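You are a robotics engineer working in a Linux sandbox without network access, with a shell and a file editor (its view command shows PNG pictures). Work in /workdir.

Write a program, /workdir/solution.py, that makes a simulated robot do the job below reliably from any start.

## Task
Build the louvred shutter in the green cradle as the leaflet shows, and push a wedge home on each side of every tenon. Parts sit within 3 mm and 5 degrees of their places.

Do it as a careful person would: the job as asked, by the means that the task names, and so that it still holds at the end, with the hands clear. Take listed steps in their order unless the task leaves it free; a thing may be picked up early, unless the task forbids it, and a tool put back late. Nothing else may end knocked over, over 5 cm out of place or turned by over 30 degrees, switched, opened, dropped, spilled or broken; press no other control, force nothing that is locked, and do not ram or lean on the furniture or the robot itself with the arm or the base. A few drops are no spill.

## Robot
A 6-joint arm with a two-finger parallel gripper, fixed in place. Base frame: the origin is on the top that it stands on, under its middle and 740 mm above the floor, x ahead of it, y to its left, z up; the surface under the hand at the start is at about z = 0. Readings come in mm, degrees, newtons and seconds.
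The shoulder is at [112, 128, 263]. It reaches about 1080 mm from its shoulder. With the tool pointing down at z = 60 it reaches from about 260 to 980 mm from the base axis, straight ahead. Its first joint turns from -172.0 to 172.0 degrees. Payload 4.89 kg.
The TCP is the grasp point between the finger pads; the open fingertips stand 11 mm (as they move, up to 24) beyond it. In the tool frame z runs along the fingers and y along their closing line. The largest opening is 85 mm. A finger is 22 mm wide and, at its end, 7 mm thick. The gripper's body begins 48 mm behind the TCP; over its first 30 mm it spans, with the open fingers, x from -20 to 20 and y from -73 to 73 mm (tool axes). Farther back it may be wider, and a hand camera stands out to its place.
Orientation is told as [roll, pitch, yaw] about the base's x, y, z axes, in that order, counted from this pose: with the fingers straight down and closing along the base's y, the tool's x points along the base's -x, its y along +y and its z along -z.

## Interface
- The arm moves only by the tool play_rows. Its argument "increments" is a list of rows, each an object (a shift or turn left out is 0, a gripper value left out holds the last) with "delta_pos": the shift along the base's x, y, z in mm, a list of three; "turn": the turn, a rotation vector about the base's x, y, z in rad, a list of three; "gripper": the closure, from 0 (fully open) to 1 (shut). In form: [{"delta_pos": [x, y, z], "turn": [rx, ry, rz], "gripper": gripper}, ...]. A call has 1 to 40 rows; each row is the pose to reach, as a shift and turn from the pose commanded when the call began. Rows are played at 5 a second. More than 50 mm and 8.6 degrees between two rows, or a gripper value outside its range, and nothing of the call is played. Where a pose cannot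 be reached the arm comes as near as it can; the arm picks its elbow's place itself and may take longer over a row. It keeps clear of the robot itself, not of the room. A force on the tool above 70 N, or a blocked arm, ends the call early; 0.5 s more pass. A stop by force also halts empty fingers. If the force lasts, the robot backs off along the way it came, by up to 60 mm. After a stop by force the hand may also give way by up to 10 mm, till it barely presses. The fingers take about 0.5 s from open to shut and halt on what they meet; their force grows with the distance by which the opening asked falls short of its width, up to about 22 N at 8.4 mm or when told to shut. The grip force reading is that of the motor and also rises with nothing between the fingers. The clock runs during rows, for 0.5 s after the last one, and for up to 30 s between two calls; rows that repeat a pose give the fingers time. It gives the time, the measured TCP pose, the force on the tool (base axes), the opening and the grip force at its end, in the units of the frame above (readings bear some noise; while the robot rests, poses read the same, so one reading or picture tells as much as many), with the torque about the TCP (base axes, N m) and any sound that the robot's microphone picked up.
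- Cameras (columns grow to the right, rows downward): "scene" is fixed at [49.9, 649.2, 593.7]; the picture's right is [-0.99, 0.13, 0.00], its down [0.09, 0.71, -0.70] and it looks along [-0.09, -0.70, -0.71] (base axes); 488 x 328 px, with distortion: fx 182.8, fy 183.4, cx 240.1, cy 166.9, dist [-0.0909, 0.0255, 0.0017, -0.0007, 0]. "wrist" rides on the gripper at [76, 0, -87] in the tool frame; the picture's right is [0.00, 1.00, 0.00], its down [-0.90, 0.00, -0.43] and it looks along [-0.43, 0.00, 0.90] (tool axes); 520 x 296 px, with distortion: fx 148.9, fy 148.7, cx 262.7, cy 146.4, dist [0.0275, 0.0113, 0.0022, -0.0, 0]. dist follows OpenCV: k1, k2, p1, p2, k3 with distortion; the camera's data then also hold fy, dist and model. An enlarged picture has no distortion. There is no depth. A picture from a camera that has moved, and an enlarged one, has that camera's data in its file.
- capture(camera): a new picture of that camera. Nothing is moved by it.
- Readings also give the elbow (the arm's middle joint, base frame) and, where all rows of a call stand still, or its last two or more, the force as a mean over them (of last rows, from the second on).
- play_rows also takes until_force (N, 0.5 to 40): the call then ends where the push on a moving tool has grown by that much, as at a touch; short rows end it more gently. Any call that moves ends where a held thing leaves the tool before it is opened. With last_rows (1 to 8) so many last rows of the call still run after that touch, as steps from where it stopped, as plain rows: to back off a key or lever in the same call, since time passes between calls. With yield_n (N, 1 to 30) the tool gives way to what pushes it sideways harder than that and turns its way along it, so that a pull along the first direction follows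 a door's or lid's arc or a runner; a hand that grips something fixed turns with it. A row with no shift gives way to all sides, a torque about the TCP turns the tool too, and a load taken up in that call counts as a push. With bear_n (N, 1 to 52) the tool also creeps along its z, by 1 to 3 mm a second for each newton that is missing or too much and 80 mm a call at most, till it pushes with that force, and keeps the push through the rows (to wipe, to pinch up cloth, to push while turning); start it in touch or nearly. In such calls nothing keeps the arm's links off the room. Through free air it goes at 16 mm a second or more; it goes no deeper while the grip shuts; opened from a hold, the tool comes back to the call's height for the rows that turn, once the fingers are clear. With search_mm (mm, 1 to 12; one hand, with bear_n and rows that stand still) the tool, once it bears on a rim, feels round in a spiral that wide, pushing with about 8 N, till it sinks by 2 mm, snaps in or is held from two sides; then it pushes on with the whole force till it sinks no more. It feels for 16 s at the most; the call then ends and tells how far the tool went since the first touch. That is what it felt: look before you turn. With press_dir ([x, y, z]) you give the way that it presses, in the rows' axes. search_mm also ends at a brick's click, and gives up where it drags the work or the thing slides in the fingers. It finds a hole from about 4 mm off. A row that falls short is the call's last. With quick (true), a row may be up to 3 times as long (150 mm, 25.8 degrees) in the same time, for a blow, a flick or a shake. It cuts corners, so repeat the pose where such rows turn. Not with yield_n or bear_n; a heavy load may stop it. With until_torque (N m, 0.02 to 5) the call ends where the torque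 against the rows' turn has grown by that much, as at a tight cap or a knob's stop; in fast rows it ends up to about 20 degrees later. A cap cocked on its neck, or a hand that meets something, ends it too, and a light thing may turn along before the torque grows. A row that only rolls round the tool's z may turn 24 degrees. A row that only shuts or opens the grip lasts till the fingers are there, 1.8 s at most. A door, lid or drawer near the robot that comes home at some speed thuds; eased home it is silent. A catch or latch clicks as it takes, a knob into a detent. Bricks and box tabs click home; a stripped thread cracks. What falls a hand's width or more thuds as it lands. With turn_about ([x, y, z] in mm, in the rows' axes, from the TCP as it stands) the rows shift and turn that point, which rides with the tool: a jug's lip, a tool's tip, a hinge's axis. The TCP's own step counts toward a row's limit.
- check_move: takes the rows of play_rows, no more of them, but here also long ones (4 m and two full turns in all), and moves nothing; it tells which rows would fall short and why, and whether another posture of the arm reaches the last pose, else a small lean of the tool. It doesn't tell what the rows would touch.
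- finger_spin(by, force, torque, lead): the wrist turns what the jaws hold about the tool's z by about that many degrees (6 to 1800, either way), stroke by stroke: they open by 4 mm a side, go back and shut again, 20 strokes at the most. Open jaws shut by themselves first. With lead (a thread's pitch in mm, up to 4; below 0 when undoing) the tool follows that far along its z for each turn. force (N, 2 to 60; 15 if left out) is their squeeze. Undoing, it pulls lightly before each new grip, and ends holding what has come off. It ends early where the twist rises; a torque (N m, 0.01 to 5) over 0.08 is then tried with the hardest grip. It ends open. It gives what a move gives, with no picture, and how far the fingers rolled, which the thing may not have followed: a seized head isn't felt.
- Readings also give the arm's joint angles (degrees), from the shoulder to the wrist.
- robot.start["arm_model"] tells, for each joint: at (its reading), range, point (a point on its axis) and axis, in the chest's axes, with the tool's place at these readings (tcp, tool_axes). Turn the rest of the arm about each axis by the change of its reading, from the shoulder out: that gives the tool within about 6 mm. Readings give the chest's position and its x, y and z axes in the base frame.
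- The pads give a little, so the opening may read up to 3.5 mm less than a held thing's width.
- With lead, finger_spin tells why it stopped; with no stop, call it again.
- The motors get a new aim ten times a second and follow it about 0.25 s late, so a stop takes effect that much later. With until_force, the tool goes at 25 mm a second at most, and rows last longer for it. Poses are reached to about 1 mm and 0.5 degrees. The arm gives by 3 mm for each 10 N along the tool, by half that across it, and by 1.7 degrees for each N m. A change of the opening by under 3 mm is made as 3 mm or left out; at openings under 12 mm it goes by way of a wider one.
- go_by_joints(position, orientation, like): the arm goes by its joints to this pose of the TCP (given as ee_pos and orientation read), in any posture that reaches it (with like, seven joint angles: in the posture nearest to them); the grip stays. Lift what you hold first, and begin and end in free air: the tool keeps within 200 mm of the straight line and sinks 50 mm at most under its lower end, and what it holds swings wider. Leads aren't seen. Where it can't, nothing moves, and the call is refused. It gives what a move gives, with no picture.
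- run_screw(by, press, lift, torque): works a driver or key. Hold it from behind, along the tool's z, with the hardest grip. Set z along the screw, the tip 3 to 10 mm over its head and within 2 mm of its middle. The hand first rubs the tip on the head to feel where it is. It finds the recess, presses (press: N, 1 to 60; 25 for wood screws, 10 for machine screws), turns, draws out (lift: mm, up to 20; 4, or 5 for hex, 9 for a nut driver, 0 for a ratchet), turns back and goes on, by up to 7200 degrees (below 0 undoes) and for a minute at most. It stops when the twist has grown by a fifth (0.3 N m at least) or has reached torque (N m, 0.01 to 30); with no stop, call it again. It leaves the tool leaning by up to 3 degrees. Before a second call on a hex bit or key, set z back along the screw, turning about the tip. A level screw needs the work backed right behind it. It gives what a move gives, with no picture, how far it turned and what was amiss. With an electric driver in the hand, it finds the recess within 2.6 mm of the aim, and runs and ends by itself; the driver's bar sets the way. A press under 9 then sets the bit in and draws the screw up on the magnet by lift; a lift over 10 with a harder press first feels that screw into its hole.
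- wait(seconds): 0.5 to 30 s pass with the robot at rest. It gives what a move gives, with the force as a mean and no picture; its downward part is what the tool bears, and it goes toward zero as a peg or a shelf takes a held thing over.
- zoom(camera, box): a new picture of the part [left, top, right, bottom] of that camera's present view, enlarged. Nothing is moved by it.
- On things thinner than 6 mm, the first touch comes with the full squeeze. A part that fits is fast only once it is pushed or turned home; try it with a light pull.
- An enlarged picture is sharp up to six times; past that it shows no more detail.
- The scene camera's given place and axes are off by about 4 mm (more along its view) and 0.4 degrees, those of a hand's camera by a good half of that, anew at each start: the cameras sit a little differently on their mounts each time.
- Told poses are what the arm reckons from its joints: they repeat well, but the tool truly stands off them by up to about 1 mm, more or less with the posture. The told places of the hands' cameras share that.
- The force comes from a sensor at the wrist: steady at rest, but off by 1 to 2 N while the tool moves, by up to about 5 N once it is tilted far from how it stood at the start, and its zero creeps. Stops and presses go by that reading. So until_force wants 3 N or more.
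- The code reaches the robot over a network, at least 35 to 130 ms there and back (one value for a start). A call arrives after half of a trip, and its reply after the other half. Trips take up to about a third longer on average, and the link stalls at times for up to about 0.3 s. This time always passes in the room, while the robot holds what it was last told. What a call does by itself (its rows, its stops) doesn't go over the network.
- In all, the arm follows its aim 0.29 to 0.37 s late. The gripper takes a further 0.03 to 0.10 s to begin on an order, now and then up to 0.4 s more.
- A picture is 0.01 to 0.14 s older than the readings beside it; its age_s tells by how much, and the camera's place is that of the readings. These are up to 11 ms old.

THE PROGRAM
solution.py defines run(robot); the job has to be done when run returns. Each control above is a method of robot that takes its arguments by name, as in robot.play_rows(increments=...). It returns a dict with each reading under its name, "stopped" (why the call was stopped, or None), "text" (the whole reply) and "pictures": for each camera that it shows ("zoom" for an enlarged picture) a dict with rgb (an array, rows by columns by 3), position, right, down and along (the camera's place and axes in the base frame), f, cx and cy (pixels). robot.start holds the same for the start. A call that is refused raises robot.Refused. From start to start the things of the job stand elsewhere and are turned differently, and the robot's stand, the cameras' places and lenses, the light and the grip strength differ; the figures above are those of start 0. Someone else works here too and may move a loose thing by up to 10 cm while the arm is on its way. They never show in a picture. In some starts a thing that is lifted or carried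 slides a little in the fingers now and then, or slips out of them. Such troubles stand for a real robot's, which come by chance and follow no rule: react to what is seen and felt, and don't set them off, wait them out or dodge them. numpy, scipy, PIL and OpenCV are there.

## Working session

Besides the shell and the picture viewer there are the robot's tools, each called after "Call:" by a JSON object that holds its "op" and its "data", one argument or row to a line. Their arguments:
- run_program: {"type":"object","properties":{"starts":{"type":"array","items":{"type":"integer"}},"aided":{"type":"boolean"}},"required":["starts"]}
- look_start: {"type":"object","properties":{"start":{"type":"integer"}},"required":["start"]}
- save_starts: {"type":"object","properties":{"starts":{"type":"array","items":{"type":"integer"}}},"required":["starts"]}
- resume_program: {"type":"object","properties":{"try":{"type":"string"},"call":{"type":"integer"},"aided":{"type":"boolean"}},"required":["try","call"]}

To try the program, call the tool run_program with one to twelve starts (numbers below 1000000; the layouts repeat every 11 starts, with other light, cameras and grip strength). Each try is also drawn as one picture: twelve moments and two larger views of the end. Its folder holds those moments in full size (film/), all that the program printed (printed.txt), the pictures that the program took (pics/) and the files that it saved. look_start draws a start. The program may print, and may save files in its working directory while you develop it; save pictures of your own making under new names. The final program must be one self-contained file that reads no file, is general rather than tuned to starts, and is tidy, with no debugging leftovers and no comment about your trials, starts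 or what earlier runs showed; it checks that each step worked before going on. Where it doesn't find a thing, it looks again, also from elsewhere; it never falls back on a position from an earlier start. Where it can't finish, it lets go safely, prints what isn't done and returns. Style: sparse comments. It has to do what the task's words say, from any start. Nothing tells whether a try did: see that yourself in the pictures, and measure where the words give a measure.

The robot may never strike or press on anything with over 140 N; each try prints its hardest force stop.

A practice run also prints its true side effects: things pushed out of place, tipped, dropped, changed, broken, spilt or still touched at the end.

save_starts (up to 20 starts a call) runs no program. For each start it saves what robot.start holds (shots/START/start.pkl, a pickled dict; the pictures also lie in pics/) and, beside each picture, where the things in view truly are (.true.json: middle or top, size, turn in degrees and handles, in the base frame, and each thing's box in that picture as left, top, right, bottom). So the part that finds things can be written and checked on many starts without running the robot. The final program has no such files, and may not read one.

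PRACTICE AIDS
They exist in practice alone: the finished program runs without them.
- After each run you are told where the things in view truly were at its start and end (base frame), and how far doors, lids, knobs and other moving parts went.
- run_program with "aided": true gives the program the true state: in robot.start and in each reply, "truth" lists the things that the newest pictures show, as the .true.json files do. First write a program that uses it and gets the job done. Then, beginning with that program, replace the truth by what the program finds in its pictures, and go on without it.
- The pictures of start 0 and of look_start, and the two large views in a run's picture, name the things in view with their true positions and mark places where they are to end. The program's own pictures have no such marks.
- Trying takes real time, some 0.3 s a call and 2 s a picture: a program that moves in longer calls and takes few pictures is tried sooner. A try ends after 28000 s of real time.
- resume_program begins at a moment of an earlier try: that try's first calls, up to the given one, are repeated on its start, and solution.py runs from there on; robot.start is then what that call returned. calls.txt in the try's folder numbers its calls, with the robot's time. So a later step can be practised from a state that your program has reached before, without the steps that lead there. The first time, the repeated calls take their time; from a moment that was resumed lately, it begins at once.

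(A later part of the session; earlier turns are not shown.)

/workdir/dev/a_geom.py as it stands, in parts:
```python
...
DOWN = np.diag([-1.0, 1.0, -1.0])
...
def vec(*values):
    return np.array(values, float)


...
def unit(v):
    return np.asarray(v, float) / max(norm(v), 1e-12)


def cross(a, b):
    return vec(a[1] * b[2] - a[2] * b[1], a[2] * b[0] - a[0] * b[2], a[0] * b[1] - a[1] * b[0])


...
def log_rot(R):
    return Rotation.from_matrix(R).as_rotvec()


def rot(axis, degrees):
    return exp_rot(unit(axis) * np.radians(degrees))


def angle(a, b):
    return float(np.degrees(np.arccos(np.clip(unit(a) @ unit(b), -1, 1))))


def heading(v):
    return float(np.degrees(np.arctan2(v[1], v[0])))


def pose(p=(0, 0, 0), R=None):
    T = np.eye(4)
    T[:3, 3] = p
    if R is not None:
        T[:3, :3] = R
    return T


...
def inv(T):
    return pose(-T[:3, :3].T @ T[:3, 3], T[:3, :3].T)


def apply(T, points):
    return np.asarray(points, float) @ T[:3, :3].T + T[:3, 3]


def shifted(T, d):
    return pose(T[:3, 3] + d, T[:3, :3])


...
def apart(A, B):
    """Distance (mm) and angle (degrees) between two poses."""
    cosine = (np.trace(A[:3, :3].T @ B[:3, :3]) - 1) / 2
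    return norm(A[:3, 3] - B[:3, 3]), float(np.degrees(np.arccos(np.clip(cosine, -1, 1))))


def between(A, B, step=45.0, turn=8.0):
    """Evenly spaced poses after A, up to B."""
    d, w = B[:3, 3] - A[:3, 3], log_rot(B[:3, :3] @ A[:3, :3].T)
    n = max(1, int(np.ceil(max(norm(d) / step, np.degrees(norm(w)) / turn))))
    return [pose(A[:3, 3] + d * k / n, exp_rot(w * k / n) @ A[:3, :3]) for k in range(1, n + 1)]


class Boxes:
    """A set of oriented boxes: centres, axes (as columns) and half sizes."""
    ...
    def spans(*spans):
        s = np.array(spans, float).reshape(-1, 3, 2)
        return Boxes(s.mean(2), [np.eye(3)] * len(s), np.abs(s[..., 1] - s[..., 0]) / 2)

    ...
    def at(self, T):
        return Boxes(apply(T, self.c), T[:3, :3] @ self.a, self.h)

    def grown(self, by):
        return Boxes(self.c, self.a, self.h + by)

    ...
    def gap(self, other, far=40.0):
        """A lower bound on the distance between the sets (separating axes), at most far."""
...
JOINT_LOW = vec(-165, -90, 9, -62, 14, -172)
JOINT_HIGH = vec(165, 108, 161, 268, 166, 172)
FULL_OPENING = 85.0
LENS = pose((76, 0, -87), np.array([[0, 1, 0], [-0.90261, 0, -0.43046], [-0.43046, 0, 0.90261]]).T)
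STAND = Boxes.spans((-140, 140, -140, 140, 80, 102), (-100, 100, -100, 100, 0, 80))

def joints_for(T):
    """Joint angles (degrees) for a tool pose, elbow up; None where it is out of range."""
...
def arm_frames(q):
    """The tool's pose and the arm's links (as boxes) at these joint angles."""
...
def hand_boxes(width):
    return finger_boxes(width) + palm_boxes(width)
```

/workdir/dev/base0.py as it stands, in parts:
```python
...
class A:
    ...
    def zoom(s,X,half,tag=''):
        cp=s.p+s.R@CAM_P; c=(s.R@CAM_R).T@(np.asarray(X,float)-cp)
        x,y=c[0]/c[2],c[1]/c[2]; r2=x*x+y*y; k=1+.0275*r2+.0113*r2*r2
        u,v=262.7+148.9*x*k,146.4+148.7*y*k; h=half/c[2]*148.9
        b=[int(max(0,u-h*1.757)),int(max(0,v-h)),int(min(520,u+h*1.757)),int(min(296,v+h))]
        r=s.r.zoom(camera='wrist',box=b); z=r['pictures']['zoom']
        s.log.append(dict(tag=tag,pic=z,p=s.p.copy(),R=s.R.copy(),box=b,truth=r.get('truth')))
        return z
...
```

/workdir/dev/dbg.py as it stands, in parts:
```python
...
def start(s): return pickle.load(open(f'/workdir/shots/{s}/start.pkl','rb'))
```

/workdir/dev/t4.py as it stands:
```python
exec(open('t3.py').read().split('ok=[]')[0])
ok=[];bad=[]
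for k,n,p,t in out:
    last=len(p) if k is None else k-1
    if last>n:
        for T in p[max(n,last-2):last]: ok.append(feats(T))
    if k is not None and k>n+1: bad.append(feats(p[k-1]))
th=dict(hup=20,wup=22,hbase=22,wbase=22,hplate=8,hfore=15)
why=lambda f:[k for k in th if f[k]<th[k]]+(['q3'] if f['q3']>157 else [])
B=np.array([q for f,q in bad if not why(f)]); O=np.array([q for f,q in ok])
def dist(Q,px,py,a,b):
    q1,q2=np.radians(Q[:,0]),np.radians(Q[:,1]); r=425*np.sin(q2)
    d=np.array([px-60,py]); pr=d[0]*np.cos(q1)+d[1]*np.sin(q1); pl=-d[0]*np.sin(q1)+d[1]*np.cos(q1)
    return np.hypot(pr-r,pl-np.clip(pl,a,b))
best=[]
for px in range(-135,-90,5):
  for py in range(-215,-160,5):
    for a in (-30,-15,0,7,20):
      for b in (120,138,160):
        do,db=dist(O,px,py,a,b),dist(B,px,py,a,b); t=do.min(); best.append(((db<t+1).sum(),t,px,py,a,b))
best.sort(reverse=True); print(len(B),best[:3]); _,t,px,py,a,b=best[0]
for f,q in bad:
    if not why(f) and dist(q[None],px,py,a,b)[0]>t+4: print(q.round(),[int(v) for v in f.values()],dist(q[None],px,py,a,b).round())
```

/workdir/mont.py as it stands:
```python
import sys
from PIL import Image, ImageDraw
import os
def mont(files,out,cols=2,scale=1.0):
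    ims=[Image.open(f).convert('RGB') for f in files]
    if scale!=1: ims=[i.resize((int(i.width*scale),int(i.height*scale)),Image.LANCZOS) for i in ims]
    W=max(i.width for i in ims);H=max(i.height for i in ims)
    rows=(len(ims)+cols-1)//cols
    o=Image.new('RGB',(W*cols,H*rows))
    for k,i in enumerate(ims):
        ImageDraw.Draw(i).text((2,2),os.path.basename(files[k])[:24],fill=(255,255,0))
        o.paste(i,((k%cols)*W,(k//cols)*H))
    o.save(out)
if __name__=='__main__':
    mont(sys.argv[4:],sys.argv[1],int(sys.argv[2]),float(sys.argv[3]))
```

```bash
cd /workdir/dev; cat >> t4.py <<'E'
print('----')
for lo in range(20,125,10):
    o=O[(O[:,0]>=lo)&(O[:,0]<lo+10)]; b=B[(B[:,0]>=lo)&(B[:,0]<lo+10)]
    if len(o): print(lo,'ok q2',np.sort(o[:,1])[:4].round(),'bad q2',np.sort(b[:,1])[::-1][:4].round(), 'dist ok',np.sort(dist(o,-115,-190,0,138))[:3].round(),'bad',np.sort(dist(b,-115,-190,0,138))[::-1][:4].round())
for f,q in bad:
    if not why(f) and dist(q[None],-115,-190,0,138)[0]>145: print(q.round(),[int(v) for v in f.values()])
E
python3 t4.py | sed -n '/----/,$p'
```

```text
----
20 ok q2 [-37. -34. -30. -27.] bad q2 [] dist ok [ 90.  97. 113.] bad []
30 ok q2 [-28. -26. -25. -24.] bad q2 [-20. -21. -21. -21.] dist ok [87. 96. 99.] bad [116. 112. 112. 108.]
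40 ok q2 [-18. -18. -18. -17.] bad q2 [-18. -18. -18. -18.] dist ok [126. 128. 128.] bad [128. 128. 126. 125.]
50 ok q2 [-17. -16. -16. -16.] bad q2 [-17. -17. -17. -17.] dist ok [135. 139. 139.] bad [134. 134. 134. 130.]
60 ok q2 [-17. -16. -16. -16.] bad q2 [-16. -16. -17. -17.] dist ok [121. 124. 128.] bad [131. 130. 129. 129.]
70 ok q2 [-16. -15. -15. -14.] bad q2 [-13. -14. -14. -14.] dist ok [124. 124. 125.] bad [123. 123. 122. 120.]
80 ok q2 [-12. -12. -12. -11.] bad q2 [-11. -11. -12. -12.] dist ok [122. 122. 123.] bad [121. 117. 116. 115.]
90 ok q2 [-8. -8. -7. -6.] bad q2 [ -8.  -9.  -9. -10.] dist ok [128. 134. 134.] bad [124. 123. 123. 116.]
100 ok q2 [-5. -4. -4. -4.] bad q2 [-3. -4. -4. -5.] dist ok [135. 137. 138.] bad [134. 131. 131. 130.]
110 ok q2 [-1. -1.  0.  1.] bad q2 [-1. -2. -2.] dist ok [142. 145. 146.] bad [137. 136. 133.]
[ -27.  -13.  154.  114.  107. -124.] [153, 200, 36, 44, 35, 27, 38, 184, 55, 33]
[-108.    5.  142.  107.   71. -138.] [141, 62, 89, 115, 134, 116, 39, 126, 95, 21]
```

```bash
cd /workdir/dev; df -h /workdir | tail -1; python3 - <<'E'
s=open('a_geom.py').read()
s=s.replace("JOINT_HIGH = vec(165, 108, 161, 268, 166, 172)","JOINT_HIGH = vec(165, 108, 157, 268, 166, 172)")
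s=s.replace("STAND = Boxes.spans((-140, 140, -140, 140, 80, 102), (-100, 100, -100, 100, 0, 80))",
"""STAND = Boxes.spans((-145, 145, -215, 145, 78, 102), (-125, 125, -125, 125, 0, 78))
TRUNK = Boxes.spans((0, 120, -60, 60, 100, 330), (-140, -90, -215, -165, 100, 1200))
# How far the upper arm may lean back, by the first joint's angle, before the elbow meets the mast.
MAST_FIRST = (5, 20, 30, 40, 55, 70, 80, 90, 100, 110, 130, 165)
MAST_LEAN = (-90, -26, -20, -16.5, -15, -13, -10, -7, -3, 0, 4, 8)""")
s=s.replace("""    def grown(self, by):""","""    def __getitem__(self, which):
        return Boxes(self.c[which], self.a[which], self.h[which])

    def grown(self, by):""")
s+='''
def self_clear(q, links, hand):
    """Whether the arm and hand keep off the robot itself."""
    if q[1] < np.interp(q[0], MAST_FIRST, MAST_LEAN):
        return False
    return ((hand + links[2:]).gap(links[:1] + TRUNK, 25) >= 22 and hand.gap(links[1:2], 25) >= 15
            and hand.gap(STAND, 25) >= 8)

'''
open('a_geom.py','w').write(s)
E
cat > b_arm.py <<'E'

# ---------------------------------------------------------------- pictures and motion


class Trouble(Exception):
    """A step did not work; it may be tried again."""


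class Picture:
    """An undistorted picture. Its camera rides on the mount, so it gains from later calibration."""

    def __init__(self, data, arm=None):
        self.f, self.centre = data["f"], vec(data["cx"], data["cy"])
        self.rgb = np.ascontiguousarray(data["rgb"])
        self.size = vec(self.rgb.shape[1], self.rgb.shape[0])
        if "dist" in data:
            seen = np.array([[self.f, 0, data["cx"]], [0, data["fy"], data["cy"]], [0, 0, 1]])
            ideal = np.array([[self.f, 0, data["cx"]], [0, self.f, data["cy"]], [0, 0, 1]])
            self.rgb = cv2.undistort(self.rgb, seen, np.array(data["dist"], float), None, ideal)
        u, _, v = np.linalg.svd(np.array([data["right"], data["down"], data["along"]]).T)
        self.told = pose(data["position"], u @ v)
        self.arm = arm
        self.tool = self.told @ inv(LENS) if arm else None
        self.hand = hand_boxes(arm.width).at(self.tool) if arm else Boxes()
        self.cache = {}

    @property
    def camera(self):
        return self.told @ self.arm.mount if self.arm else self.told

    @property
    def eye(self):
        return self.camera[:3, 3]

    def project(self, points):
        """Pixels and depths of points."""
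        local = apply(inv(self.camera), points)
        depth = np.maximum(local[..., 2], 1.0)
        return self.centre + self.f * local[..., :2] / depth[..., None], local[..., 2]

    def rays(self, pixels):
        flat = (np.asarray(pixels, float) - self.centre) / self.f
        return np.concatenate([flat, np.ones_like(flat[..., :1])], -1) @ self.camera[:3, :3].T

    def on_plane(self, pixels, z):
        rays = self.rays(pixels)
        return self.eye + rays * ((z - self.eye[2]) / np.minimum(rays[..., 2:], -1e-3))

    def holds(self, points, border=2):
        pixels, depth = self.project(points)
        return (depth > 20) & (pixels >= border).all(-1) & (pixels <= self.size - 1 - border).all(-1)


class Arm:
    """The robot's controls in terms of poses, with the last readings."""

    def __init__(self, robot):
        self.robot = robot
        self.read(robot.start)
        self.aim = self.T.copy()
        self.opening = FULL_OPENING
        self.mount = np.eye(4)
        self.lens = robot.start["pictures"]["wrist"]

    def read(self, reply):
        roll, pitch, yaw = reply["orientation"]
        self.T = pose(reply["ee_pos"], rot(Z, yaw) @ rot(Y, pitch) @ rot(X, roll) @ DOWN)
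        self.q = np.array(reply["joint angles"], float)[[0, 1, 3, 4, 5, 6]]
        self.force = np.array(reply["contact_force"], float)
        self.torque = np.array(reply["ft_torque"], float)
        self.width = max(0.0, float(reply["gripper_width"]))
        self.squeeze = float(reply["grip_force"])
        self.stopped = reply["stopped"]
        self.short = "out of reach" in reply["text"]

    def rows(self, path):
        closure = float(np.clip(1 - self.opening / FULL_OPENING, 0, 1))
        return [{"delta_pos": (T[:3, 3] - self.aim[:3, 3]).tolist(),
                 "turn": log_rot(T[:3, :3] @ self.aim[:3, :3].T).tolist(), "gripper": closure} for T in path]

    def play(self, path, opening=None, **options):
        """Plays poses as rows; False if the move ended early."""
        if opening is not None:
            self.opening = opening
        dense = []
        for T in path:
            dense += between(dense[-1] if dense else self.aim, T, 49.0, 8.5)
        while dense:
            count = min(len(dense), 40)
            count = next((k for k in range(1, count) if apart(self.aim, dense[k])[1] > 170), count)
            chunk, dense = dense[:count], dense[count:]
            self.read(self.robot.play_rows(increments=self.rows(chunk), **options))
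            if self.stopped or self.short:
                self.aim = self.T.copy()
                return False
            self.aim = chunk[-1]
        return True

    def wait(self, seconds=0.5):
        self.read(self.robot.wait(seconds=seconds))

    def whole_picture(self):
        return Picture(self.robot.capture(camera="wrist")["pictures"]["wrist"], self)

    def picture(self, points, border=1.1):
        """An enlarged wrist picture that holds the points."""
        lens = self.lens
        height, width = lens["rgb"].shape[:2]
        local = apply(inv(self.T @ LENS @ self.mount), np.reshape(points, (-1, 3)))
        flat = np.clip(local[:, :2] / np.maximum(local[:, 2:], 20), -2, 2)
        r2 = (flat ** 2).sum(1, keepdims=True)
        pixels = vec(lens["cx"], lens["cy"]) + lens["f"] * flat * (1 + lens["dist"][0] * r2 + lens["dist"][1] * r2 ** 2)
        size = vec(width, height)
        half = size / 2 * np.clip((border * np.ptp(pixels, axis=0) / size).max(), 1 / 6, 0.9)
        middle = np.clip((pixels.min(0) + pixels.max(0)) / 2, half, size - half)
        box = [int(round(v)) for v in (*(middle - half), *(middle + half))]
        return Picture(self.robot.zoom(camera="wrist", box=box)["pictures"]["zoom"], self)

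E
cat > z_log.py <<'E'


# ---- dev only
import pickle as _pickle, time as _time
class _Logged:
    def __init__(s,robot):
        s._r=robot; s.start=robot.start; s.Refused=robot.Refused; s._log=[('start',{},robot.start)]; s._n=0
    def __getattr__(s,name):
        def call(**kw):
            try: r=getattr(s._r,name)(**kw)
            except s.Refused as e:
                s._log.append((name,kw,str(e))); raise
            c=dict(r); c['pictures']={k:{a:b for a,b in v.items() if a!='rgb'} for k,v in r.get('pictures',{}).items()}
            s._log.append((name,kw,c)); return r
        return call
_run=run
def run(robot):
    global LOG
    LOG=r=_Logged(robot)
    try: _run(r)
    finally: _pickle.dump(r._log,open('log.pkl','wb'))
E
cat > e4.py <<'E'
def jgo(a,T,opening=None):
    q=joints_for(T); q0=a.q; n=int(np.abs(q-q0).max()/5)+1
    ok=a.play([arm_frames(q0+(q-q0)*k/n)[0] for k in range(1,n+1)],opening)
    if not ok: print('short',a.stopped)
def view(a,P,dist,yaws,pitches=(12,0,25,-10)):
    best=None
    for yaw in yaws:
      for k,pitch in enumerate(pitches):
        for roll in (0,-12,12):
          R=rot(Z,yaw)@rot(Y,pitch)@rot(X,roll)@DOWN
          d=R@LENS[:3,:3]@unit([0,-.25,1]); T=pose(P-dist*d-R@LENS[:3,3],R); q=joints_for(T)
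          if q is None or not self_clear(q,arm_frames(q)[1],hand_boxes(85).at(T)): continue
          c=angle(d,-Z)+abs(q[5]-a.q[5])/30
          if best is None or c<best[0]: best=(c,T)
    if best is None: print('no view',P); return False
    jgo(a,best[1]); return True
def run(robot):
    a=Arm(robot); t=robot.start['truth']
    S=np.mean([x['centre'] for x in t if x['name']=='oak slat'],0); L=np.array([x['centre'] for x in t if x['name']=='lower stile'][0])
    u=unit((L-S)*[1,1,0]); v=cross(Z,u); C=(S+L)/2*[1,1,0]; h=heading(u)
    a.play([shifted(a.T,Z*(400-a.T[2,3]))])
    if view(a,C,600,[h+90,h-90]):
        a.whole_picture(); a.picture([C+u*520,C-u*520],1)
    S=S*[1,1,0]-u*40
    if view(a,S,480,[h,h+180]):
        a.picture([S+v*330,S-v*330],1)
    L=L*[1,1,0]
    if view(a,L,480,[h,h+180],(12,0,25,-10,-20,40)):
        a.picture([L+v*330,L-v*330],1)
E
cat a_geom.py b_arm.py e4.py z_log.py > ../solution.py
```

```text
/dev/vda        252G  1.5G   80G   2% /
```

Call:
{"op": "run_program", "data": {
  "starts": [0,1,2,3,4,5,6,7,8,9,10],
  "aided": true
}}

```text
start 0: the program ran to its end; ended at 12 s after 8 calls; force stops 0; side effects: none; picture: runs/012_start0/film.png
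truly, at the start (base frame, mm): lower stile middle [55.0, 393.0, 23.0], turned 45.0 degrees; upper stile middle [23.0, 533.0, 22.0], turned 52.0 degrees; tenoned rail middle [44.0, 250.0, 76.0], turned -45.0 degrees; tenoned rail middle [121.0, 328.0, 76.0], turned -45.0 degrees; tenoned rail middle [238.0, 490.0, 67.0], turned -174.0 degrees; oak slat middle [407.0, -85.0, 64.0], turned -48.0 degrees; oak slat middle [453.0, -135.0, 64.0], turned -48.0 degrees; oak slat middle [466.0, -31.0, 64.0], turned -48.0 degrees; oak slat middle [512.0, -81.0, 64.0], turned -48.0 degrees; oak slat middle [526.0, 23.0, 64.0], turned -48.0 degrees; oak slat middle [571.0, -28.0, 64.0], turned -48.0 degrees; oak slat middle [585.0, 77.0, 64.0], turned -48.0 degrees; oak slat middle [631.0, 26.0, 64.0], turned -48.0 degrees; small walnut wedge middle [345.0, -240.0, 17.0], turned -24.0 degrees; small walnut wedge middle [538.0, -217.0, 25.0], turned -63.0 degrees; small walnut wedge middle [629.0, 79.0, 25.0], turned 155.0 degrees
truly, at the end (base frame, mm): lower stile middle [55.0, 393.0, 23.0], turned 45.0 degrees; upper stile middle [23.0, 533.0, 22.0], turned 52.0 degrees; tenoned rail middle [44.0, 250.0, 76.0], turned -45.0 degrees; tenoned rail middle [121.0, 328.0, 76.0], turned -45.0 degrees; tenoned rail middle [238.0, 490.0, 67.0], turned -174.0 degrees; oak slat middle [407.0, -85.0, 64.0], turned -48.0 degrees; oak slat middle [453.0, -135.0, 64.0], turned -48.0 degrees; oak slat middle [466.0, -31.0, 64.0], turned -48.0 degrees; oak slat middle [512.0, -81.0, 64.0], turned -48.0 degrees; oak slat middle [526.0, 23.0, 64.0], turned -48.0 degrees; oak slat middle [571.0, -28.0, 64.0], turned -48.0 degrees; oak slat middle [585.0, 77.0, 64.0], turned -48.0 degrees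; oak slat middle [631.0, 26.0, 64.0], turned -48.0 degrees; small walnut wedge middle [345.0, -240.0, 17.0], turned -24.0 degrees; small walnut wedge middle [538.0, -217.0, 25.0], turned -63.0 degrees; small walnut wedge middle [629.0, 79.0, 25.0], turned 155.0 degrees
short stopped in row 6: the arm was blocked (hand on something outside); the commanded pose is now the measured one

start 1: the program ran to its end; ended at 10 s after 8 calls; force stops 1, the hardest at 70 N; side effects: none; picture: runs/012_start1/film.png
truly, at the start (base frame, mm): lower stile middle [843.0, 360.0, 23.0], turned -50.0 degrees; upper stile middle [900.0, 407.0, 23.0], turned -50.0 degrees; tenoned rail middle [702.0, 384.0, 76.0], turned -140.0 degrees; tenoned rail middle [773.0, 300.0, 76.0], turned -140.0 degrees; tenoned rail middle [984.0, 208.0, 18.0], turned -90.0 degrees; oak slat middle [336.0, 25.0, 64.0], turned -135.0 degrees; oak slat middle [288.0, -23.0, 64.0], turned -135.0 degrees; oak slat middle [392.0, -32.0, 64.0], turned -135.0 degrees; oak slat middle [344.0, -80.0, 64.0], turned -135.0 degrees; oak slat middle [449.0, -88.0, 64.0], turned -135.0 degrees; oak slat middle [401.0, -136.0, 64.0], turned -135.0 degrees; oak slat middle [506.0, -145.0, 64.0], turned -135.0 degrees; oak slat middle [457.0, -193.0, 64.0], turned -135.0 degrees; small walnut wedge middle [241.0, -182.0, 3.0], turned -126.0 degrees; small walnut wedge middle [188.0, 134.0, 17.0], turned 91.0 degrees; small walnut wedge middle [334.0, -240.0, 25.0], turned -145.0 degrees
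truly, at the end (base frame, mm): lower stile middle [843.0, 360.0, 23.0], turned -50.0 degrees; upper stile middle [900.0, 407.0, 23.0], turned -50.0 degrees; tenoned rail middle [702.0, 384.0, 76.0], turned -140.0 degrees; tenoned rail middle [773.0, 300.0, 76.0], turned -140.0 degrees; tenoned rail middle [984.0, 208.0, 18.0], turned -90.0 degrees; oak slat middle [336.0, 25.0, 64.0], turned -135.0 degrees; oak slat middle [288.0, -23.0, 64.0], turned -135.0 degrees; oak slat middle [392.0, -32.0, 64.0], turned -135.0 degrees; oak slat middle [344.0, -80.0, 64.0], turned -135.0 degrees; oak slat middle [449.0, -88.0, 64.0], turned -135.0 degrees; oak slat middle [401.0, -136.0, 64.0], turned -135.0 degrees; oak slat middle [506.0, -145.0, 64.0], turned -135.0 degrees; oak slat middle [457.0, -193.0, 64.0], turned -135.0 degrees; small walnut wedge middle [241.0, -182.0, 3.0], turned -126.0 degrees; small walnut wedge middle [188.0, 134.0, 17.0], turned 91.0 degrees; small walnut wedge middle [334.0, -240.0, 25.0], turned -145.0 degrees
short stopped in row 11: the force on the tool passed its limit at 70 N (the readings are from after the stop); the commanded pose is now the measured one

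start 2: the program ran to its end; ended at 10 s after 8 calls; force stops 0; side effects: none; picture: runs/012_start2/film.png
truly, at the start (base frame, mm): lower stile middle [63.0, 428.0, 23.0], turned 47.0 degrees; upper stile middle [25.0, 571.0, 22.0], turned 24.0 degrees; tenoned rail middle [56.0, 285.0, 76.0], turned -43.0 degrees; tenoned rail middle [130.0, 366.0, 76.0], turned -43.0 degrees; tenoned rail middle [205.0, 446.0, 76.0], turned -43.0 degrees; oak slat middle [400.0, -88.0, 64.0], turned -45.0 degrees; oak slat middle [448.0, -136.0, 64.0], turned -45.0 degrees; oak slat middle [456.0, -32.0, 64.0], turned -45.0 degrees; oak slat middle [504.0, -80.0, 64.0], turned -45.0 degrees; oak slat middle [513.0, 25.0, 64.0], turned -45.0 degrees; oak slat middle [561.0, -23.0, 64.0], turned -45.0 degrees; oak slat middle [569.0, 81.0, 64.0], turned -45.0 degrees; oak slat middle [617.0, 33.0, 64.0], turned -45.0 degrees; small walnut wedge middle [511.0, -250.0, 25.0], turned -99.0 degrees; small walnut wedge middle [572.0, -175.0, 25.0], turned -63.0 degrees; small walnut wedge middle [631.0, 98.0, 8.0], turned -142.0 degrees
truly, at the end (base frame, mm): lower stile middle [63.0, 428.0, 23.0], turned 47.0 degrees; upper stile middle [25.0, 571.0, 22.0], turned 24.0 degrees; tenoned rail middle [56.0, 285.0, 76.0], turned -43.0 degrees; tenoned rail middle [130.0, 366.0, 76.0], turned -43.0 degrees; tenoned rail middle [205.0, 446.0, 76.0], turned -43.0 degrees; oak slat middle [400.0, -88.0, 64.0], turned -45.0 degrees; oak slat middle [448.0, -136.0, 64.0], turned -45.0 degrees; oak slat middle [456.0, -32.0, 64.0], turned -45.0 degrees; oak slat middle [504.0, -80.0, 64.0], turned -45.0 degrees; oak slat middle [513.0, 25.0, 64.0],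 turned -45.0 degrees; oak slat middle [561.0, -23.0, 64.0], turned -45.0 degrees; oak slat middle [569.0, 81.0, 64.0], turned -45.0 degrees; oak slat middle [617.0, 33.0, 64.0], turned -45.0 degrees; small walnut wedge middle [511.0, -250.0, 25.0], turned -99.0 degrees; small walnut wedge middle [261.0, -208.0, 17.0], turned 86.0 degrees; small walnut wedge middle [572.0, -175.0, 25.0], turned -63.0 degrees
short stopped in row 7: the arm was blocked (hand on something outside); the commanded pose is now the measured one

start 3: the program ran to its end; ended at 4 s after 8 calls; force stops 0; side effects: none; picture: runs/012_start3/film.png
truly, at the start (base frame, mm): lower stile middle [69.0, 393.0, 23.0], turned 36.0 degrees; upper stile middle [26.0, 453.0, 23.0], turned 36.0 degrees; tenoned rail middle [35.0, 254.0, 76.0], turned -54.0 degrees; tenoned rail middle [124.0, 319.0, 76.0], turned -54.0 degrees; tenoned rail middle [337.0, 461.0, 19.0], turned 121.0 degrees; oak slat middle [435.0, -124.0, 64.0], turned -45.0 degrees; oak slat middle [483.0, -172.0, 64.0], turned -45.0 degrees; oak slat middle [491.0, -67.0, 64.0], turned -45.0 degrees; oak slat middle [540.0, -115.0, 64.0], turned -45.0 degrees; oak slat middle [548.0, -11.0, 64.0], turned -45.0 degrees; oak slat middle [596.0, -59.0, 64.0], turned -45.0 degrees; oak slat middle [605.0, 46.0, 64.0], turned -45.0 degrees; oak slat middle [653.0, -2.0, 64.0], turned -45.0 degrees; small walnut wedge middle [408.0, -305.0, 17.0], turned -132.0 degrees; small walnut wedge middle [568.0, -224.0, 25.0], turned -37.0 degrees; small walnut wedge middle [658.0, -71.0, 25.0], turned 134.0 degrees
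truly, at the end (base frame, mm): lower stile middle [69.0, 393.0, 23.0], turned 36.0 degrees; upper stile middle [26.0, 453.0, 23.0], turned 36.0 degrees; tenoned rail middle [35.0, 254.0, 76.0], turned -54.0 degrees; tenoned rail middle [124.0, 319.0, 76.0], turned -54.0 degrees; tenoned rail middle [337.0, 461.0, 19.0], turned 121.0 degrees; oak slat middle [435.0, -124.0, 64.0], turned -45.0 degrees; oak slat middle [483.0, -172.0, 64.0], turned -45.0 degrees; oak slat middle [491.0, -67.0, 64.0], turned -45.0 degrees; oak slat middle [540.0, -115.0, 64.0], turned -45.0 degrees; oak slat middle [548.0, -11.0, 64.0], turned -45.0 degrees; oak slat middle [596.0, -59.0, 64.0], turned -45.0 degrees; oak slat middle [605.0, 46.0, 64.0], turned -45.0 degrees; oak slat middle [653.0, -2.0, 64.0], turned -45.0 degrees; small walnut wedge middle [408.0, -305.0, 17.0], turned -132.0 degrees; small walnut wedge middle [568.0, -224.0, 25.0], turned -37.0 degrees; small walnut wedge middle [658.0, -71.0, 25.0], turned 134.0 degrees
short stopped in row 3: the arm was blocked; the commanded pose is now the measured one
short stopped in row 2: the arm was blocked; the commanded pose is now the measured one
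short stopped in row 3: the arm was blocked; the commanded pose is now the measured one

start 4: the program ran to its end; ended at 11 s after 8 calls; force stops 1, the hardest at 120 N; side effects: none; picture: runs/012_start4/film.png
truly, at the start (base frame, mm): lower stile middle [854.0, 389.0, 23.0], turned -50.0 degrees; upper stile middle [910.0, 437.0, 23.0], turned -50.0 degrees; tenoned rail middle [712.0, 414.0, 76.0], turned -140.0 degrees; tenoned rail middle [783.0, 330.0, 76.0], turned -140.0 degrees; tenoned rail middle [987.0, 164.0, 17.0], turned 55.0 degrees; oak slat middle [336.0, 25.0, 64.0], turned -135.0 degrees; oak slat middle [288.0, -23.0, 64.0], turned -135.0 degrees; oak slat middle [392.0, -32.0, 64.0], turned -135.0 degrees; oak slat middle [344.0, -80.0, 64.0], turned -135.0 degrees; oak slat middle [449.0, -88.0, 64.0], turned -135.0 degrees; oak slat middle [401.0, -136.0, 64.0], turned -135.0 degrees; oak slat middle [506.0, -145.0, 64.0], turned -135.0 degrees; oak slat middle [457.0, -193.0, 64.0], turned -135.0 degrees; small walnut wedge middle [235.0, -121.0, 25.0], turned -175.0 degrees; small walnut wedge middle [235.0, 140.0, 17.0], turned -44.0 degrees; small walnut wedge middle [467.0, -258.0, 17.0], turned 124.0 degrees
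truly, at the end (base frame, mm): lower stile middle [854.0, 389.0, 23.0], turned -50.0 degrees; upper stile middle [910.0, 437.0, 23.0], turned -50.0 degrees; tenoned rail middle [712.0, 414.0, 76.0], turned -140.0 degrees; tenoned rail middle [783.0, 330.0, 76.0], turned -140.0 degrees; tenoned rail middle [987.0, 164.0, 17.0], turned 55.0 degrees; oak slat middle [336.0, 25.0, 64.0], turned -135.0 degrees; oak slat middle [288.0, -23.0, 64.0], turned -135.0 degrees; oak slat middle [392.0, -32.0, 64.0], turned -135.0 degrees; oak slat middle [344.0, -80.0, 64.0], turned -135.0 degrees; oak slat middle [449.0, -88.0, 64.0], turned -135.0 degrees; oak slat middle [401.0, -136.0, 64.0], turned -135.0 degrees; oak slat middle [506.0, -145.0, 64.0], turned -135.0 degrees; oak slat middle [457.0, -193.0, 64.0], turned -135.0 degrees; small walnut wedge middle [235.0, 140.0, 17.0], turned -44.0 degrees; small walnut wedge middle [467.0, -258.0, 17.0], turned 124.0 degrees; small walnut wedge middle [484.0, -223.0, 25.0], turned 46.0 degrees
short stopped in row 10: the force on the tool passed its limit at 120 N (the readings are from after the stop); the commanded pose is now the measured one

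start 5: the program ran to its end; ended at 12 s after 8 calls; force stops 0; side effects: none; picture: runs/012_start5/film.png
truly, at the start (base frame, mm): lower stile middle [66.0, 350.0, 23.0], turned 48.0 degrees; upper stile middle [-14.0, 439.0, 23.0], turned -155.0 degrees; tenoned rail middle [61.0, 207.0, 76.0], turned -42.0 degrees; tenoned rail middle [134.0, 289.0, 76.0], turned -42.0 degrees; tenoned rail middle [208.0, 371.0, 76.0], turned -42.0 degrees; oak slat middle [400.0, -159.0, 64.0], turned -45.0 degrees; oak slat middle [448.0, -207.0, 64.0], turned -45.0 degrees; oak slat middle [456.0, -103.0, 64.0], turned -45.0 degrees; oak slat middle [504.0, -151.0, 64.0], turned -45.0 degrees; oak slat middle [513.0, -46.0, 64.0], turned -45.0 degrees; oak slat middle [561.0, -94.0, 64.0], turned -45.0 degrees; oak slat middle [569.0, 11.0, 64.0], turned -45.0 degrees; oak slat middle [617.0, -37.0, 64.0], turned -45.0 degrees; small walnut wedge middle [327.0, -193.0, 17.0], turned 58.0 degrees; small walnut wedge middle [289.0, -248.0, 17.0], turned -113.0 degrees; small walnut wedge middle [634.0, -72.0, 25.0], turned 82.0 degrees
truly, at the end (base frame, mm): lower stile middle [66.0, 350.0, 23.0], turned 48.0 degrees; upper stile middle [-14.0, 439.0, 23.0], turned -155.0 degrees; tenoned rail middle [61.0, 207.0, 76.0], turned -42.0 degrees; tenoned rail middle [134.0, 289.0, 76.0], turned -42.0 degrees; tenoned rail middle [208.0, 371.0, 76.0], turned -42.0 degrees; oak slat middle [400.0, -159.0, 64.0], turned -45.0 degrees; oak slat middle [448.0, -207.0, 64.0], turned -45.0 degrees; oak slat middle [456.0, -103.0, 64.0], turned -45.0 degrees; oak slat middle [504.0, -151.0, 64.0], turned -45.0 degrees; oak slat middle [513.0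, -46.0, 64.0], turned -45.0 degrees; oak slat middle [561.0, -94.0, 64.0], turned -45.0 degrees; oak slat middle [569.0, 11.0, 64.0], turned -45.0 degrees; oak slat middle [617.0, -37.0, 64.0], turned -45.0 degrees; small walnut wedge middle [327.0, -193.0, 17.0], turned 58.0 degrees; small walnut wedge middle [289.0, -248.0, 17.0], turned -113.0 degrees; small walnut wedge middle [634.0, -72.0, 25.0], turned 82.0 degrees
short stopped in row 6: the arm was blocked; the commanded pose is now the measured one

start 6: the program ran to its end; ended at 10 s after 8 calls; force stops 1, the hardest at 246 N; side effects: none; picture: runs/012_start6/film.png
truly, at the start (base frame, mm): lower stile middle [827.0, 387.0, 23.0], turned -41.0 degrees; upper stile middle [876.0, 442.0, 23.0], turned -41.0 degrees; tenoned rail middle [684.0, 390.0, 76.0], turned -131.0 degrees; tenoned rail middle [766.0, 318.0, 76.0], turned -131.0 degrees; tenoned rail middle [848.0, 245.0, 76.0], turned -131.0 degrees; oak slat middle [322.0, 17.0, 64.0], turned -134.0 degrees; oak slat middle [275.0, -33.0, 64.0], turned -134.0 degrees; oak slat middle [380.0, -39.0, 64.0], turned -134.0 degrees; oak slat middle [333.0, -88.0, 64.0], turned -134.0 degrees; oak slat middle [438.0, -94.0, 64.0], turned -134.0 degrees; oak slat middle [391.0, -143.0, 64.0], turned -134.0 degrees; oak slat middle [496.0, -149.0, 64.0], turned -134.0 degrees; oak slat middle [449.0, -198.0, 64.0], turned -134.0 degrees; small walnut wedge middle [247.0, 118.0, 17.0], turned 12.0 degrees; small walnut wedge middle [263.0, -87.0, 11.0], turned -42.0 degrees; small walnut wedge middle [293.0, -152.0, 25.0], turned -44.0 degrees
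truly, at the end (base frame, mm): lower stile middle [827.0, 387.0, 23.0], turned -41.0 degrees; upper stile middle [876.0, 442.0, 23.0], turned -41.0 degrees; tenoned rail middle [684.0, 390.0, 76.0], turned -131.0 degrees; tenoned rail middle [766.0, 318.0, 76.0], turned -131.0 degrees; tenoned rail middle [848.0, 245.0, 76.0], turned -131.0 degrees; oak slat middle [322.0, 17.0, 64.0], turned -134.0 degrees; oak slat middle [275.0, -33.0, 64.0], turned -134.0 degrees; oak slat middle [380.0, -39.0, 64.0], turned -134.0 degrees; oak slat middle [333.0, -88.0, 64.0], turned -134.0 degrees; oak slat middle [438.0, -94.0, 64.0], turned -134.0 degrees; oak slat middle [391.0, -143.0, 64.0], turned -134.0 degrees; oak slat middle [496.0, -149.0, 64.0], turned -134.0 degrees; oak slat middle [449.0, -198.0, 64.0], turned -134.0 degrees; small walnut wedge middle [247.0, 118.0, 17.0], turned 12.0 degrees; small walnut wedge middle [263.0, -87.0, 11.0], turned -42.0 degrees; small walnut wedge middle [293.0, -152.0, 25.0], turned -44.0 degrees
short stopped in row 10: the force on the tool passed its limit at 246 N (the readings are from after the stop); the commanded pose is now the measured one

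start 7: the program ran to its end; ended at 22 s after 9 calls; force stops 0; side effects: none; picture: runs/012_start7/film.png
truly, at the start (base frame, mm): lower stile middle [832.0, 387.0, 23.0], turned -53.0 degrees; upper stile middle [891.0, 431.0, 23.0], turned -53.0 degrees; tenoned rail middle [692.0, 419.0, 76.0], turned -143.0 degrees; tenoned rail middle [759.0, 331.0, 76.0], turned -143.0 degrees; tenoned rail middle [959.0, 205.0, 17.0], turned -122.0 degrees; oak slat middle [336.0, 25.0, 64.0], turned -135.0 degrees; oak slat middle [288.0, -23.0, 64.0], turned -135.0 degrees; oak slat middle [392.0, -32.0, 64.0], turned -135.0 degrees; oak slat middle [344.0, -80.0, 64.0], turned -135.0 degrees; oak slat middle [449.0, -88.0, 64.0], turned -135.0 degrees; oak slat middle [401.0, -136.0, 64.0], turned -135.0 degrees; oak slat middle [506.0, -145.0, 64.0], turned -135.0 degrees; oak slat middle [457.0, -193.0, 64.0], turned -135.0 degrees; small walnut wedge middle [164.0, -72.0, 17.0], turned -92.0 degrees; small walnut wedge middle [248.0, 104.0, 17.0], turned -38.0 degrees; small walnut wedge middle [357.0, -237.0, 25.0], turned -122.0 degrees
truly, at the end (base frame, mm): lower stile middle [832.0, 387.0, 23.0], turned -53.0 degrees; upper stile middle [891.0, 431.0, 23.0], turned -53.0 degrees; tenoned rail middle [692.0, 419.0, 76.0], turned -143.0 degrees; tenoned rail middle [759.0, 331.0, 76.0], turned -143.0 degrees; tenoned rail middle [959.0, 205.0, 17.0], turned -122.0 degrees; oak slat middle [336.0, 25.0, 64.0], turned -135.0 degrees; oak slat middle [288.0, -23.0, 64.0], turned -135.0 degrees; oak slat middle [392.0, -32.0, 64.0], turned -135.0 degrees; oak slat middle [344.0, -80.0, 64.0], turned -135.0 degrees; oak slat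 middle [449.0, -88.0, 64.0], turned -135.0 degrees; oak slat middle [401.0, -136.0, 64.0], turned -135.0 degrees; oak slat middle [506.0, -145.0, 64.0], turned -135.0 degrees; oak slat middle [457.0, -193.0, 64.0], turned -135.0 degrees; small walnut wedge middle [164.0, -72.0, 17.0], turned -92.0 degrees; small walnut wedge middle [248.0, 104.0, 17.0], turned -38.0 degrees; small walnut wedge middle [357.0, -237.0, 25.0], turned -122.0 degrees

start 8: the program ran to its end; ended at 12 s after 8 calls; force stops 0; side effects: none; picture: runs/012_start8/film.png
truly, at the start (base frame, mm): lower stile middle [39.0, 346.0, 23.0], turned 44.0 degrees; upper stile middle [31.0, 480.0, 23.0], turned 46.0 degrees; tenoned rail middle [24.0, 203.0, 76.0], turned -46.0 degrees; tenoned rail middle [103.0, 280.0, 76.0], turned -46.0 degrees; tenoned rail middle [253.0, 462.0, 17.0], turned 95.0 degrees; oak slat middle [400.0, -159.0, 64.0], turned -45.0 degrees; oak slat middle [448.0, -207.0, 64.0], turned -45.0 degrees; oak slat middle [456.0, -102.0, 64.0], turned -45.0 degrees; oak slat middle [504.0, -151.0, 64.0], turned -45.0 degrees; oak slat middle [513.0, -46.0, 64.0], turned -45.0 degrees; oak slat middle [561.0, -94.0, 64.0], turned -45.0 degrees; oak slat middle [569.0, 11.0, 64.0], turned -45.0 degrees; oak slat middle [617.0, -37.0, 64.0], turned -45.0 degrees; small walnut wedge middle [455.0, -291.0, 17.0], turned 23.0 degrees; small walnut wedge middle [669.0, -130.0, 25.0], turned 149.0 degrees; small walnut wedge middle [654.0, -173.0, 25.0], turned 46.0 degrees
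truly, at the end (base frame, mm): lower stile middle [39.0, 346.0, 23.0], turned 44.0 degrees; upper stile middle [31.0, 480.0, 23.0], turned 46.0 degrees; tenoned rail middle [24.0, 203.0, 76.0], turned -46.0 degrees; tenoned rail middle [103.0, 280.0, 76.0], turned -46.0 degrees; tenoned rail middle [253.0, 462.0, 17.0], turned 95.0 degrees; oak slat middle [400.0, -159.0, 64.0], turned -45.0 degrees; oak slat middle [448.0, -207.0, 64.0], turned -45.0 degrees; oak slat middle [456.0, -102.0, 64.0], turned -45.0 degrees; oak slat middle [504.0, -151.0, 64.0], turned -45.0 degrees; oak slat middle [513.0, -46.0, 64.0], turned -45.0 degrees; oak slat middle [561.0, -94.0, 64.0], turned -45.0 degrees; oak slat middle [569.0, 11.0, 64.0], turned -45.0 degrees; oak slat middle [617.0, -37.0, 64.0], turned -45.0 degrees; small walnut wedge middle [225.0, -274.0, 17.0], turned -7.0 degrees; small walnut wedge middle [455.0, -291.0, 17.0], turned 23.0 degrees; small walnut wedge middle [654.0, -173.0, 25.0], turned 46.0 degrees
short stopped in row 6: the arm was blocked; the commanded pose is now the measured one

start 9: the program ran to its end; ended at 5 s after 8 calls; force stops 0; side effects: none; picture: runs/012_start9/film.png
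truly, at the start (base frame, mm): lower stile middle [136.0, 344.0, 23.0], turned 49.0 degrees; upper stile middle [80.0, 392.0, 23.0], turned 49.0 degrees; tenoned rail middle [133.0, 200.0, 76.0], turned -41.0 degrees; tenoned rail middle [205.0, 283.0, 76.0], turned -41.0 degrees; tenoned rail middle [295.0, 421.0, 75.0], turned -45.0 degrees; oak slat middle [470.0, -159.0, 64.0], turned -45.0 degrees; oak slat middle [518.0, -207.0, 64.0], turned -45.0 degrees; oak slat middle [527.0, -103.0, 64.0], turned -45.0 degrees; oak slat middle [575.0, -151.0, 64.0], turned -45.0 degrees; oak slat middle [583.0, -46.0, 64.0], turned -45.0 degrees; oak slat middle [631.0, -94.0, 64.0], turned -45.0 degrees; oak slat middle [640.0, 11.0, 64.0], turned -45.0 degrees; oak slat middle [688.0, -37.0, 64.0], turned -45.0 degrees; small walnut wedge middle [436.0, -291.0, 17.0], turned -137.0 degrees; small walnut wedge middle [585.0, -286.0, 25.0], turned 89.0 degrees; small walnut wedge middle [734.0, -139.0, 25.0], turned 38.0 degrees
truly, at the end (base frame, mm): lower stile middle [136.0, 344.0, 23.0], turned 49.0 degrees; upper stile middle [80.0, 392.0, 23.0], turned 49.0 degrees; tenoned rail middle [133.0, 200.0, 76.0], turned -41.0 degrees; tenoned rail middle [205.0, 283.0, 76.0], turned -41.0 degrees; tenoned rail middle [295.0, 421.0, 75.0], turned -45.0 degrees; oak slat middle [470.0, -159.0, 64.0], turned -45.0 degrees; oak slat middle [518.0, -207.0, 64.0], turned -45.0 degrees; oak slat middle [527.0, -103.0, 64.0], turned -45.0 degrees; oak slat middle [575.0, -151.0, 64.0], turned -45.0 degrees; oak slat middle [583.0, -46.0, 64.0], turned -45.0 degrees; oak slat middle [631.0, -94.0, 64.0], turned -45.0 degrees; oak slat middle [640.0, 11.0, 64.0], turned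 -45.0 degrees; oak slat middle [688.0, -37.0, 64.0], turned -45.0 degrees; small walnut wedge middle [436.0, -291.0, 17.0], turned -137.0 degrees; small walnut wedge middle [585.0, -286.0, 25.0], turned 89.0 degrees; small walnut wedge middle [734.0, -139.0, 25.0], turned 38.0 degrees
short stopped in row 3: the arm was blocked (hand on something outside); the commanded pose is now the measured one
short stopped in row 3: the arm was blocked; the commanded pose is now the measured one
short stopped in row 5: the arm was blocked (hand on something outside); the commanded pose is now the measured one

start 10: the program ran to its end; ended at 13 s after 8 calls; force stops 0; side effects: none; picture: runs/012_start10/film.png
truly, at the start (base frame, mm): lower stile middle [823.0, 377.0, 23.0], turned -42.0 degrees; upper stile middle [872.0, 432.0, 23.0], turned -42.0 degrees; tenoned rail middle [679.0, 382.0, 76.0], turned -132.0 degrees; tenoned rail middle [761.0, 308.0, 76.0], turned -132.0 degrees; tenoned rail middle [843.0, 235.0, 76.0], turned -132.0 degrees; oak slat middle [336.0, 25.0, 64.0], turned -135.0 degrees; oak slat middle [288.0, -23.0, 64.0], turned -135.0 degrees; oak slat middle [392.0, -32.0, 64.0], turned -135.0 degrees; oak slat middle [344.0, -80.0, 64.0], turned -135.0 degrees; oak slat middle [449.0, -88.0, 64.0], turned -135.0 degrees; oak slat middle [401.0, -136.0, 64.0], turned -135.0 degrees; oak slat middle [506.0, -145.0, 64.0], turned -135.0 degrees; oak slat middle [457.0, -193.0, 64.0], turned -135.0 degrees; small walnut wedge middle [579.0, -160.0, 3.0], turned 135.0 degrees; small walnut wedge middle [360.0, -166.0, 25.0], turned 120.0 degrees; small walnut wedge middle [359.0, -264.0, 25.0], turned 81.0 degrees
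truly, at the end (base frame, mm): lower stile middle [823.0, 377.0, 23.0], turned -42.0 degrees; upper stile middle [872.0, 432.0, 23.0], turned -42.0 degrees; tenoned rail middle [679.0, 382.0, 76.0], turned -132.0 degrees; tenoned rail middle [761.0, 308.0, 76.0], turned -132.0 degrees; tenoned rail middle [843.0, 235.0, 76.0], turned -132.0 degrees; oak slat middle [336.0, 25.0, 64.0], turned -135.0 degrees; oak slat middle [288.0, -23.0, 64.0], turned -135.0 degrees; oak slat middle [392.0, -32.0, 64.0], turned -135.0 degrees; oak slat middle [344.0, -80.0, 64.0], turned -135.0 degrees; oak slat middle [449.0, -88.0, 64.0], turned -135.0 degrees; oak slat middle [401.0, -136.0, 64.0], turned -135.0 degrees; oak slat middle [506.0, -145.0, 64.0], turned -135.0 degrees; oak slat middle [457.0, -193.0, 64.0], turned -135.0 degrees; small walnut wedge middle [579.0, -160.0, 3.0], turned 135.0 degrees; small walnut wedge middle [360.0, -166.0, 25.0], turned 120.0 degrees; stile parts board middle [815.0, 368.0, 11.0], turned -132.0 degrees
```

```bash
cd /workdir
cd dev; python3 - <<'E'
import pickle
from a_geom import *
for s in range(11):
    L=pickle.load(open(f'../runs/012_start{s}/log.pkl','rb'))
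    for n,kw,r in L:
        if n=='play_rows' and r['stopped']:
            o=r['orientation']; T=pose(r['ee_pos'],rot(Z,o[2])@rot(Y,o[1])@rot(X,o[0])@DOWN)
            print(s,'scene',L[0][2]['pictures']['scene']['position'],r['ee_pos'],o,r['contact_force'],'neck',(T[:3,3]-242*T[:3,2]).round(),'elbow',r['elbow'],r['stopped'][16:60])
E
cd ..; python3 mont.py pics/m.png 3 1 runs/012_start{0,1,3,6,9,5}/film/11_*.png
```

```text
0 scene [ 49.9 649.2 593.7] [569.0, 66.1, 383.3] [-0.4, 10.6, -10.8] [-0.4, 0.3, -0.3] neck [613.  59. 621.] elbow [111.8, -0.1, 685.0] : the arm was blocked (hand on something out
1 scene [ 220.7 -499.4  593.7] [611.7, -78.6, 452.3] [0.5, 8.9, -135.0] [0.2, -0.4, -0.9] neck [ 584. -104.  691.] elbow [85.1, -3.9, 686.8] 1: the force on the tool passed its limit at
2 scene [ 50.  499.3 753.5] [560.2, 75.2, 380.1] [0.1, 10.8, -11.6] [0.9, -0.8, -0.1] neck [605.  66. 618.] elbow [104.9, 1.0, 685.9] : the arm was blocked (hand on something out
3 scene [ 50.4 499.5 593.4] [381.9, 405.9, 301.2] [-0.3, 0.4, 0.0] [-0.5, 0.7, -0.5] neck [384. 407. 543.] elbow [86.1, 27.9, 686.1] : the arm was blocked (hand on something out
3 scene [ 50.4 499.5 593.4] [378.4, 398.3, 300.8] [-1.2, 1.4, 1.7] [-0.6, 0.5, 1.1] neck [384. 404. 543.] elbow [83.1, 26.1, 687.0] : the arm was blocked; the commanded pose is
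3 scene [ 50.4 499.5 593.4] [380.7, 395.6, 300.8] [-1.3, 1.3, 1.5] [-0.6, 0.8, 0.6] neck [386. 401. 543.] elbow [83.1, 25.1, 686.8] : the arm was blocked; the commanded pose is
3 scene [ 50.4 499.5 593.4] [368.3, 399.5, 300.5] [-1.8, 1.8, 5.4] [0.0, 0.0, 0.7] neck [375. 408. 542.] elbow [81.0, 25.0, 686.8] : the arm was blocked; the commanded pose is
4 scene [ 219.2 -498.1  752.2] [573.3, -114.8, 457.6] [-0.1, 8.6, -134.2] [-0.2, 0.3, -0.2] neck [ 548. -141.  697.] elbow [62.0, 6.9, 688.1] 0: the force on the tool passed its limit at
5 scene [ 50.3 499.8 593.3] [580.2, -11.4, 379.3] [1.2, 12.4, -15.1] [0.4, 0.4, -0.1] neck [629. -30. 616.] elbow [125.9, -12.0, 683.1] : the arm was blocked; the commanded pose is
6 scene [  50.7 -649.3  593.8] [586.9, -98.9, 449.8] [0.0, 8.7, -132.6] [-1.0, 0.4, 0.8] neck [ 562. -126.  689.] elbow [70.1, 2.2, 687.8] 0: the force on the tool passed its limit at
8 scene [ 50.  499.4 753.5] [590.9, -3.3, 378.8] [1.8, 12.6, -14.7] [0.0, 0.0, 0.2] neck [640. -24. 615.] elbow [136.9, -14.2, 680.9] : the arm was blocked; the commanded pose is
9 scene [ 50.6 499.8 593.5] [457.6, 357.0, 300.7] [-0.3, 0.6, 0.1] [0.1, 0.3, -0.2] neck [460. 358. 543.] elbow [104.8, 31.2, 684.9] : the arm was blocked (hand on something out
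9 scene [ 50.6 499.8 593.5] [455.4, 352.0, 300.6] [-1.0, 1.4, 1.5] [0.0, 0.2, 0.1] neck [461. 356. 542.] elbow [103.8, 29.9, 684.9] : the arm was blocked (hand on something out
9 scene [ 50.6 499.8 593.5] [473.8, 333.1, 288.7] [-1.5, 2.8, -0.5] [0.0, 0.1, 0.4] neck [486. 339. 530.] elbow [115.8, 33.0, 683.0] : the arm was blocked; the commanded pose is
9 scene [ 50.6 499.8 593.5] [424.6, 360.7, 299.7] [-2.3, 3.4, 16.5] [0.2, 0.1, -0.2] neck [436. 374. 541.] elbow [96.0, 29.2, 686.1] : the arm was blocked (hand on something out
```

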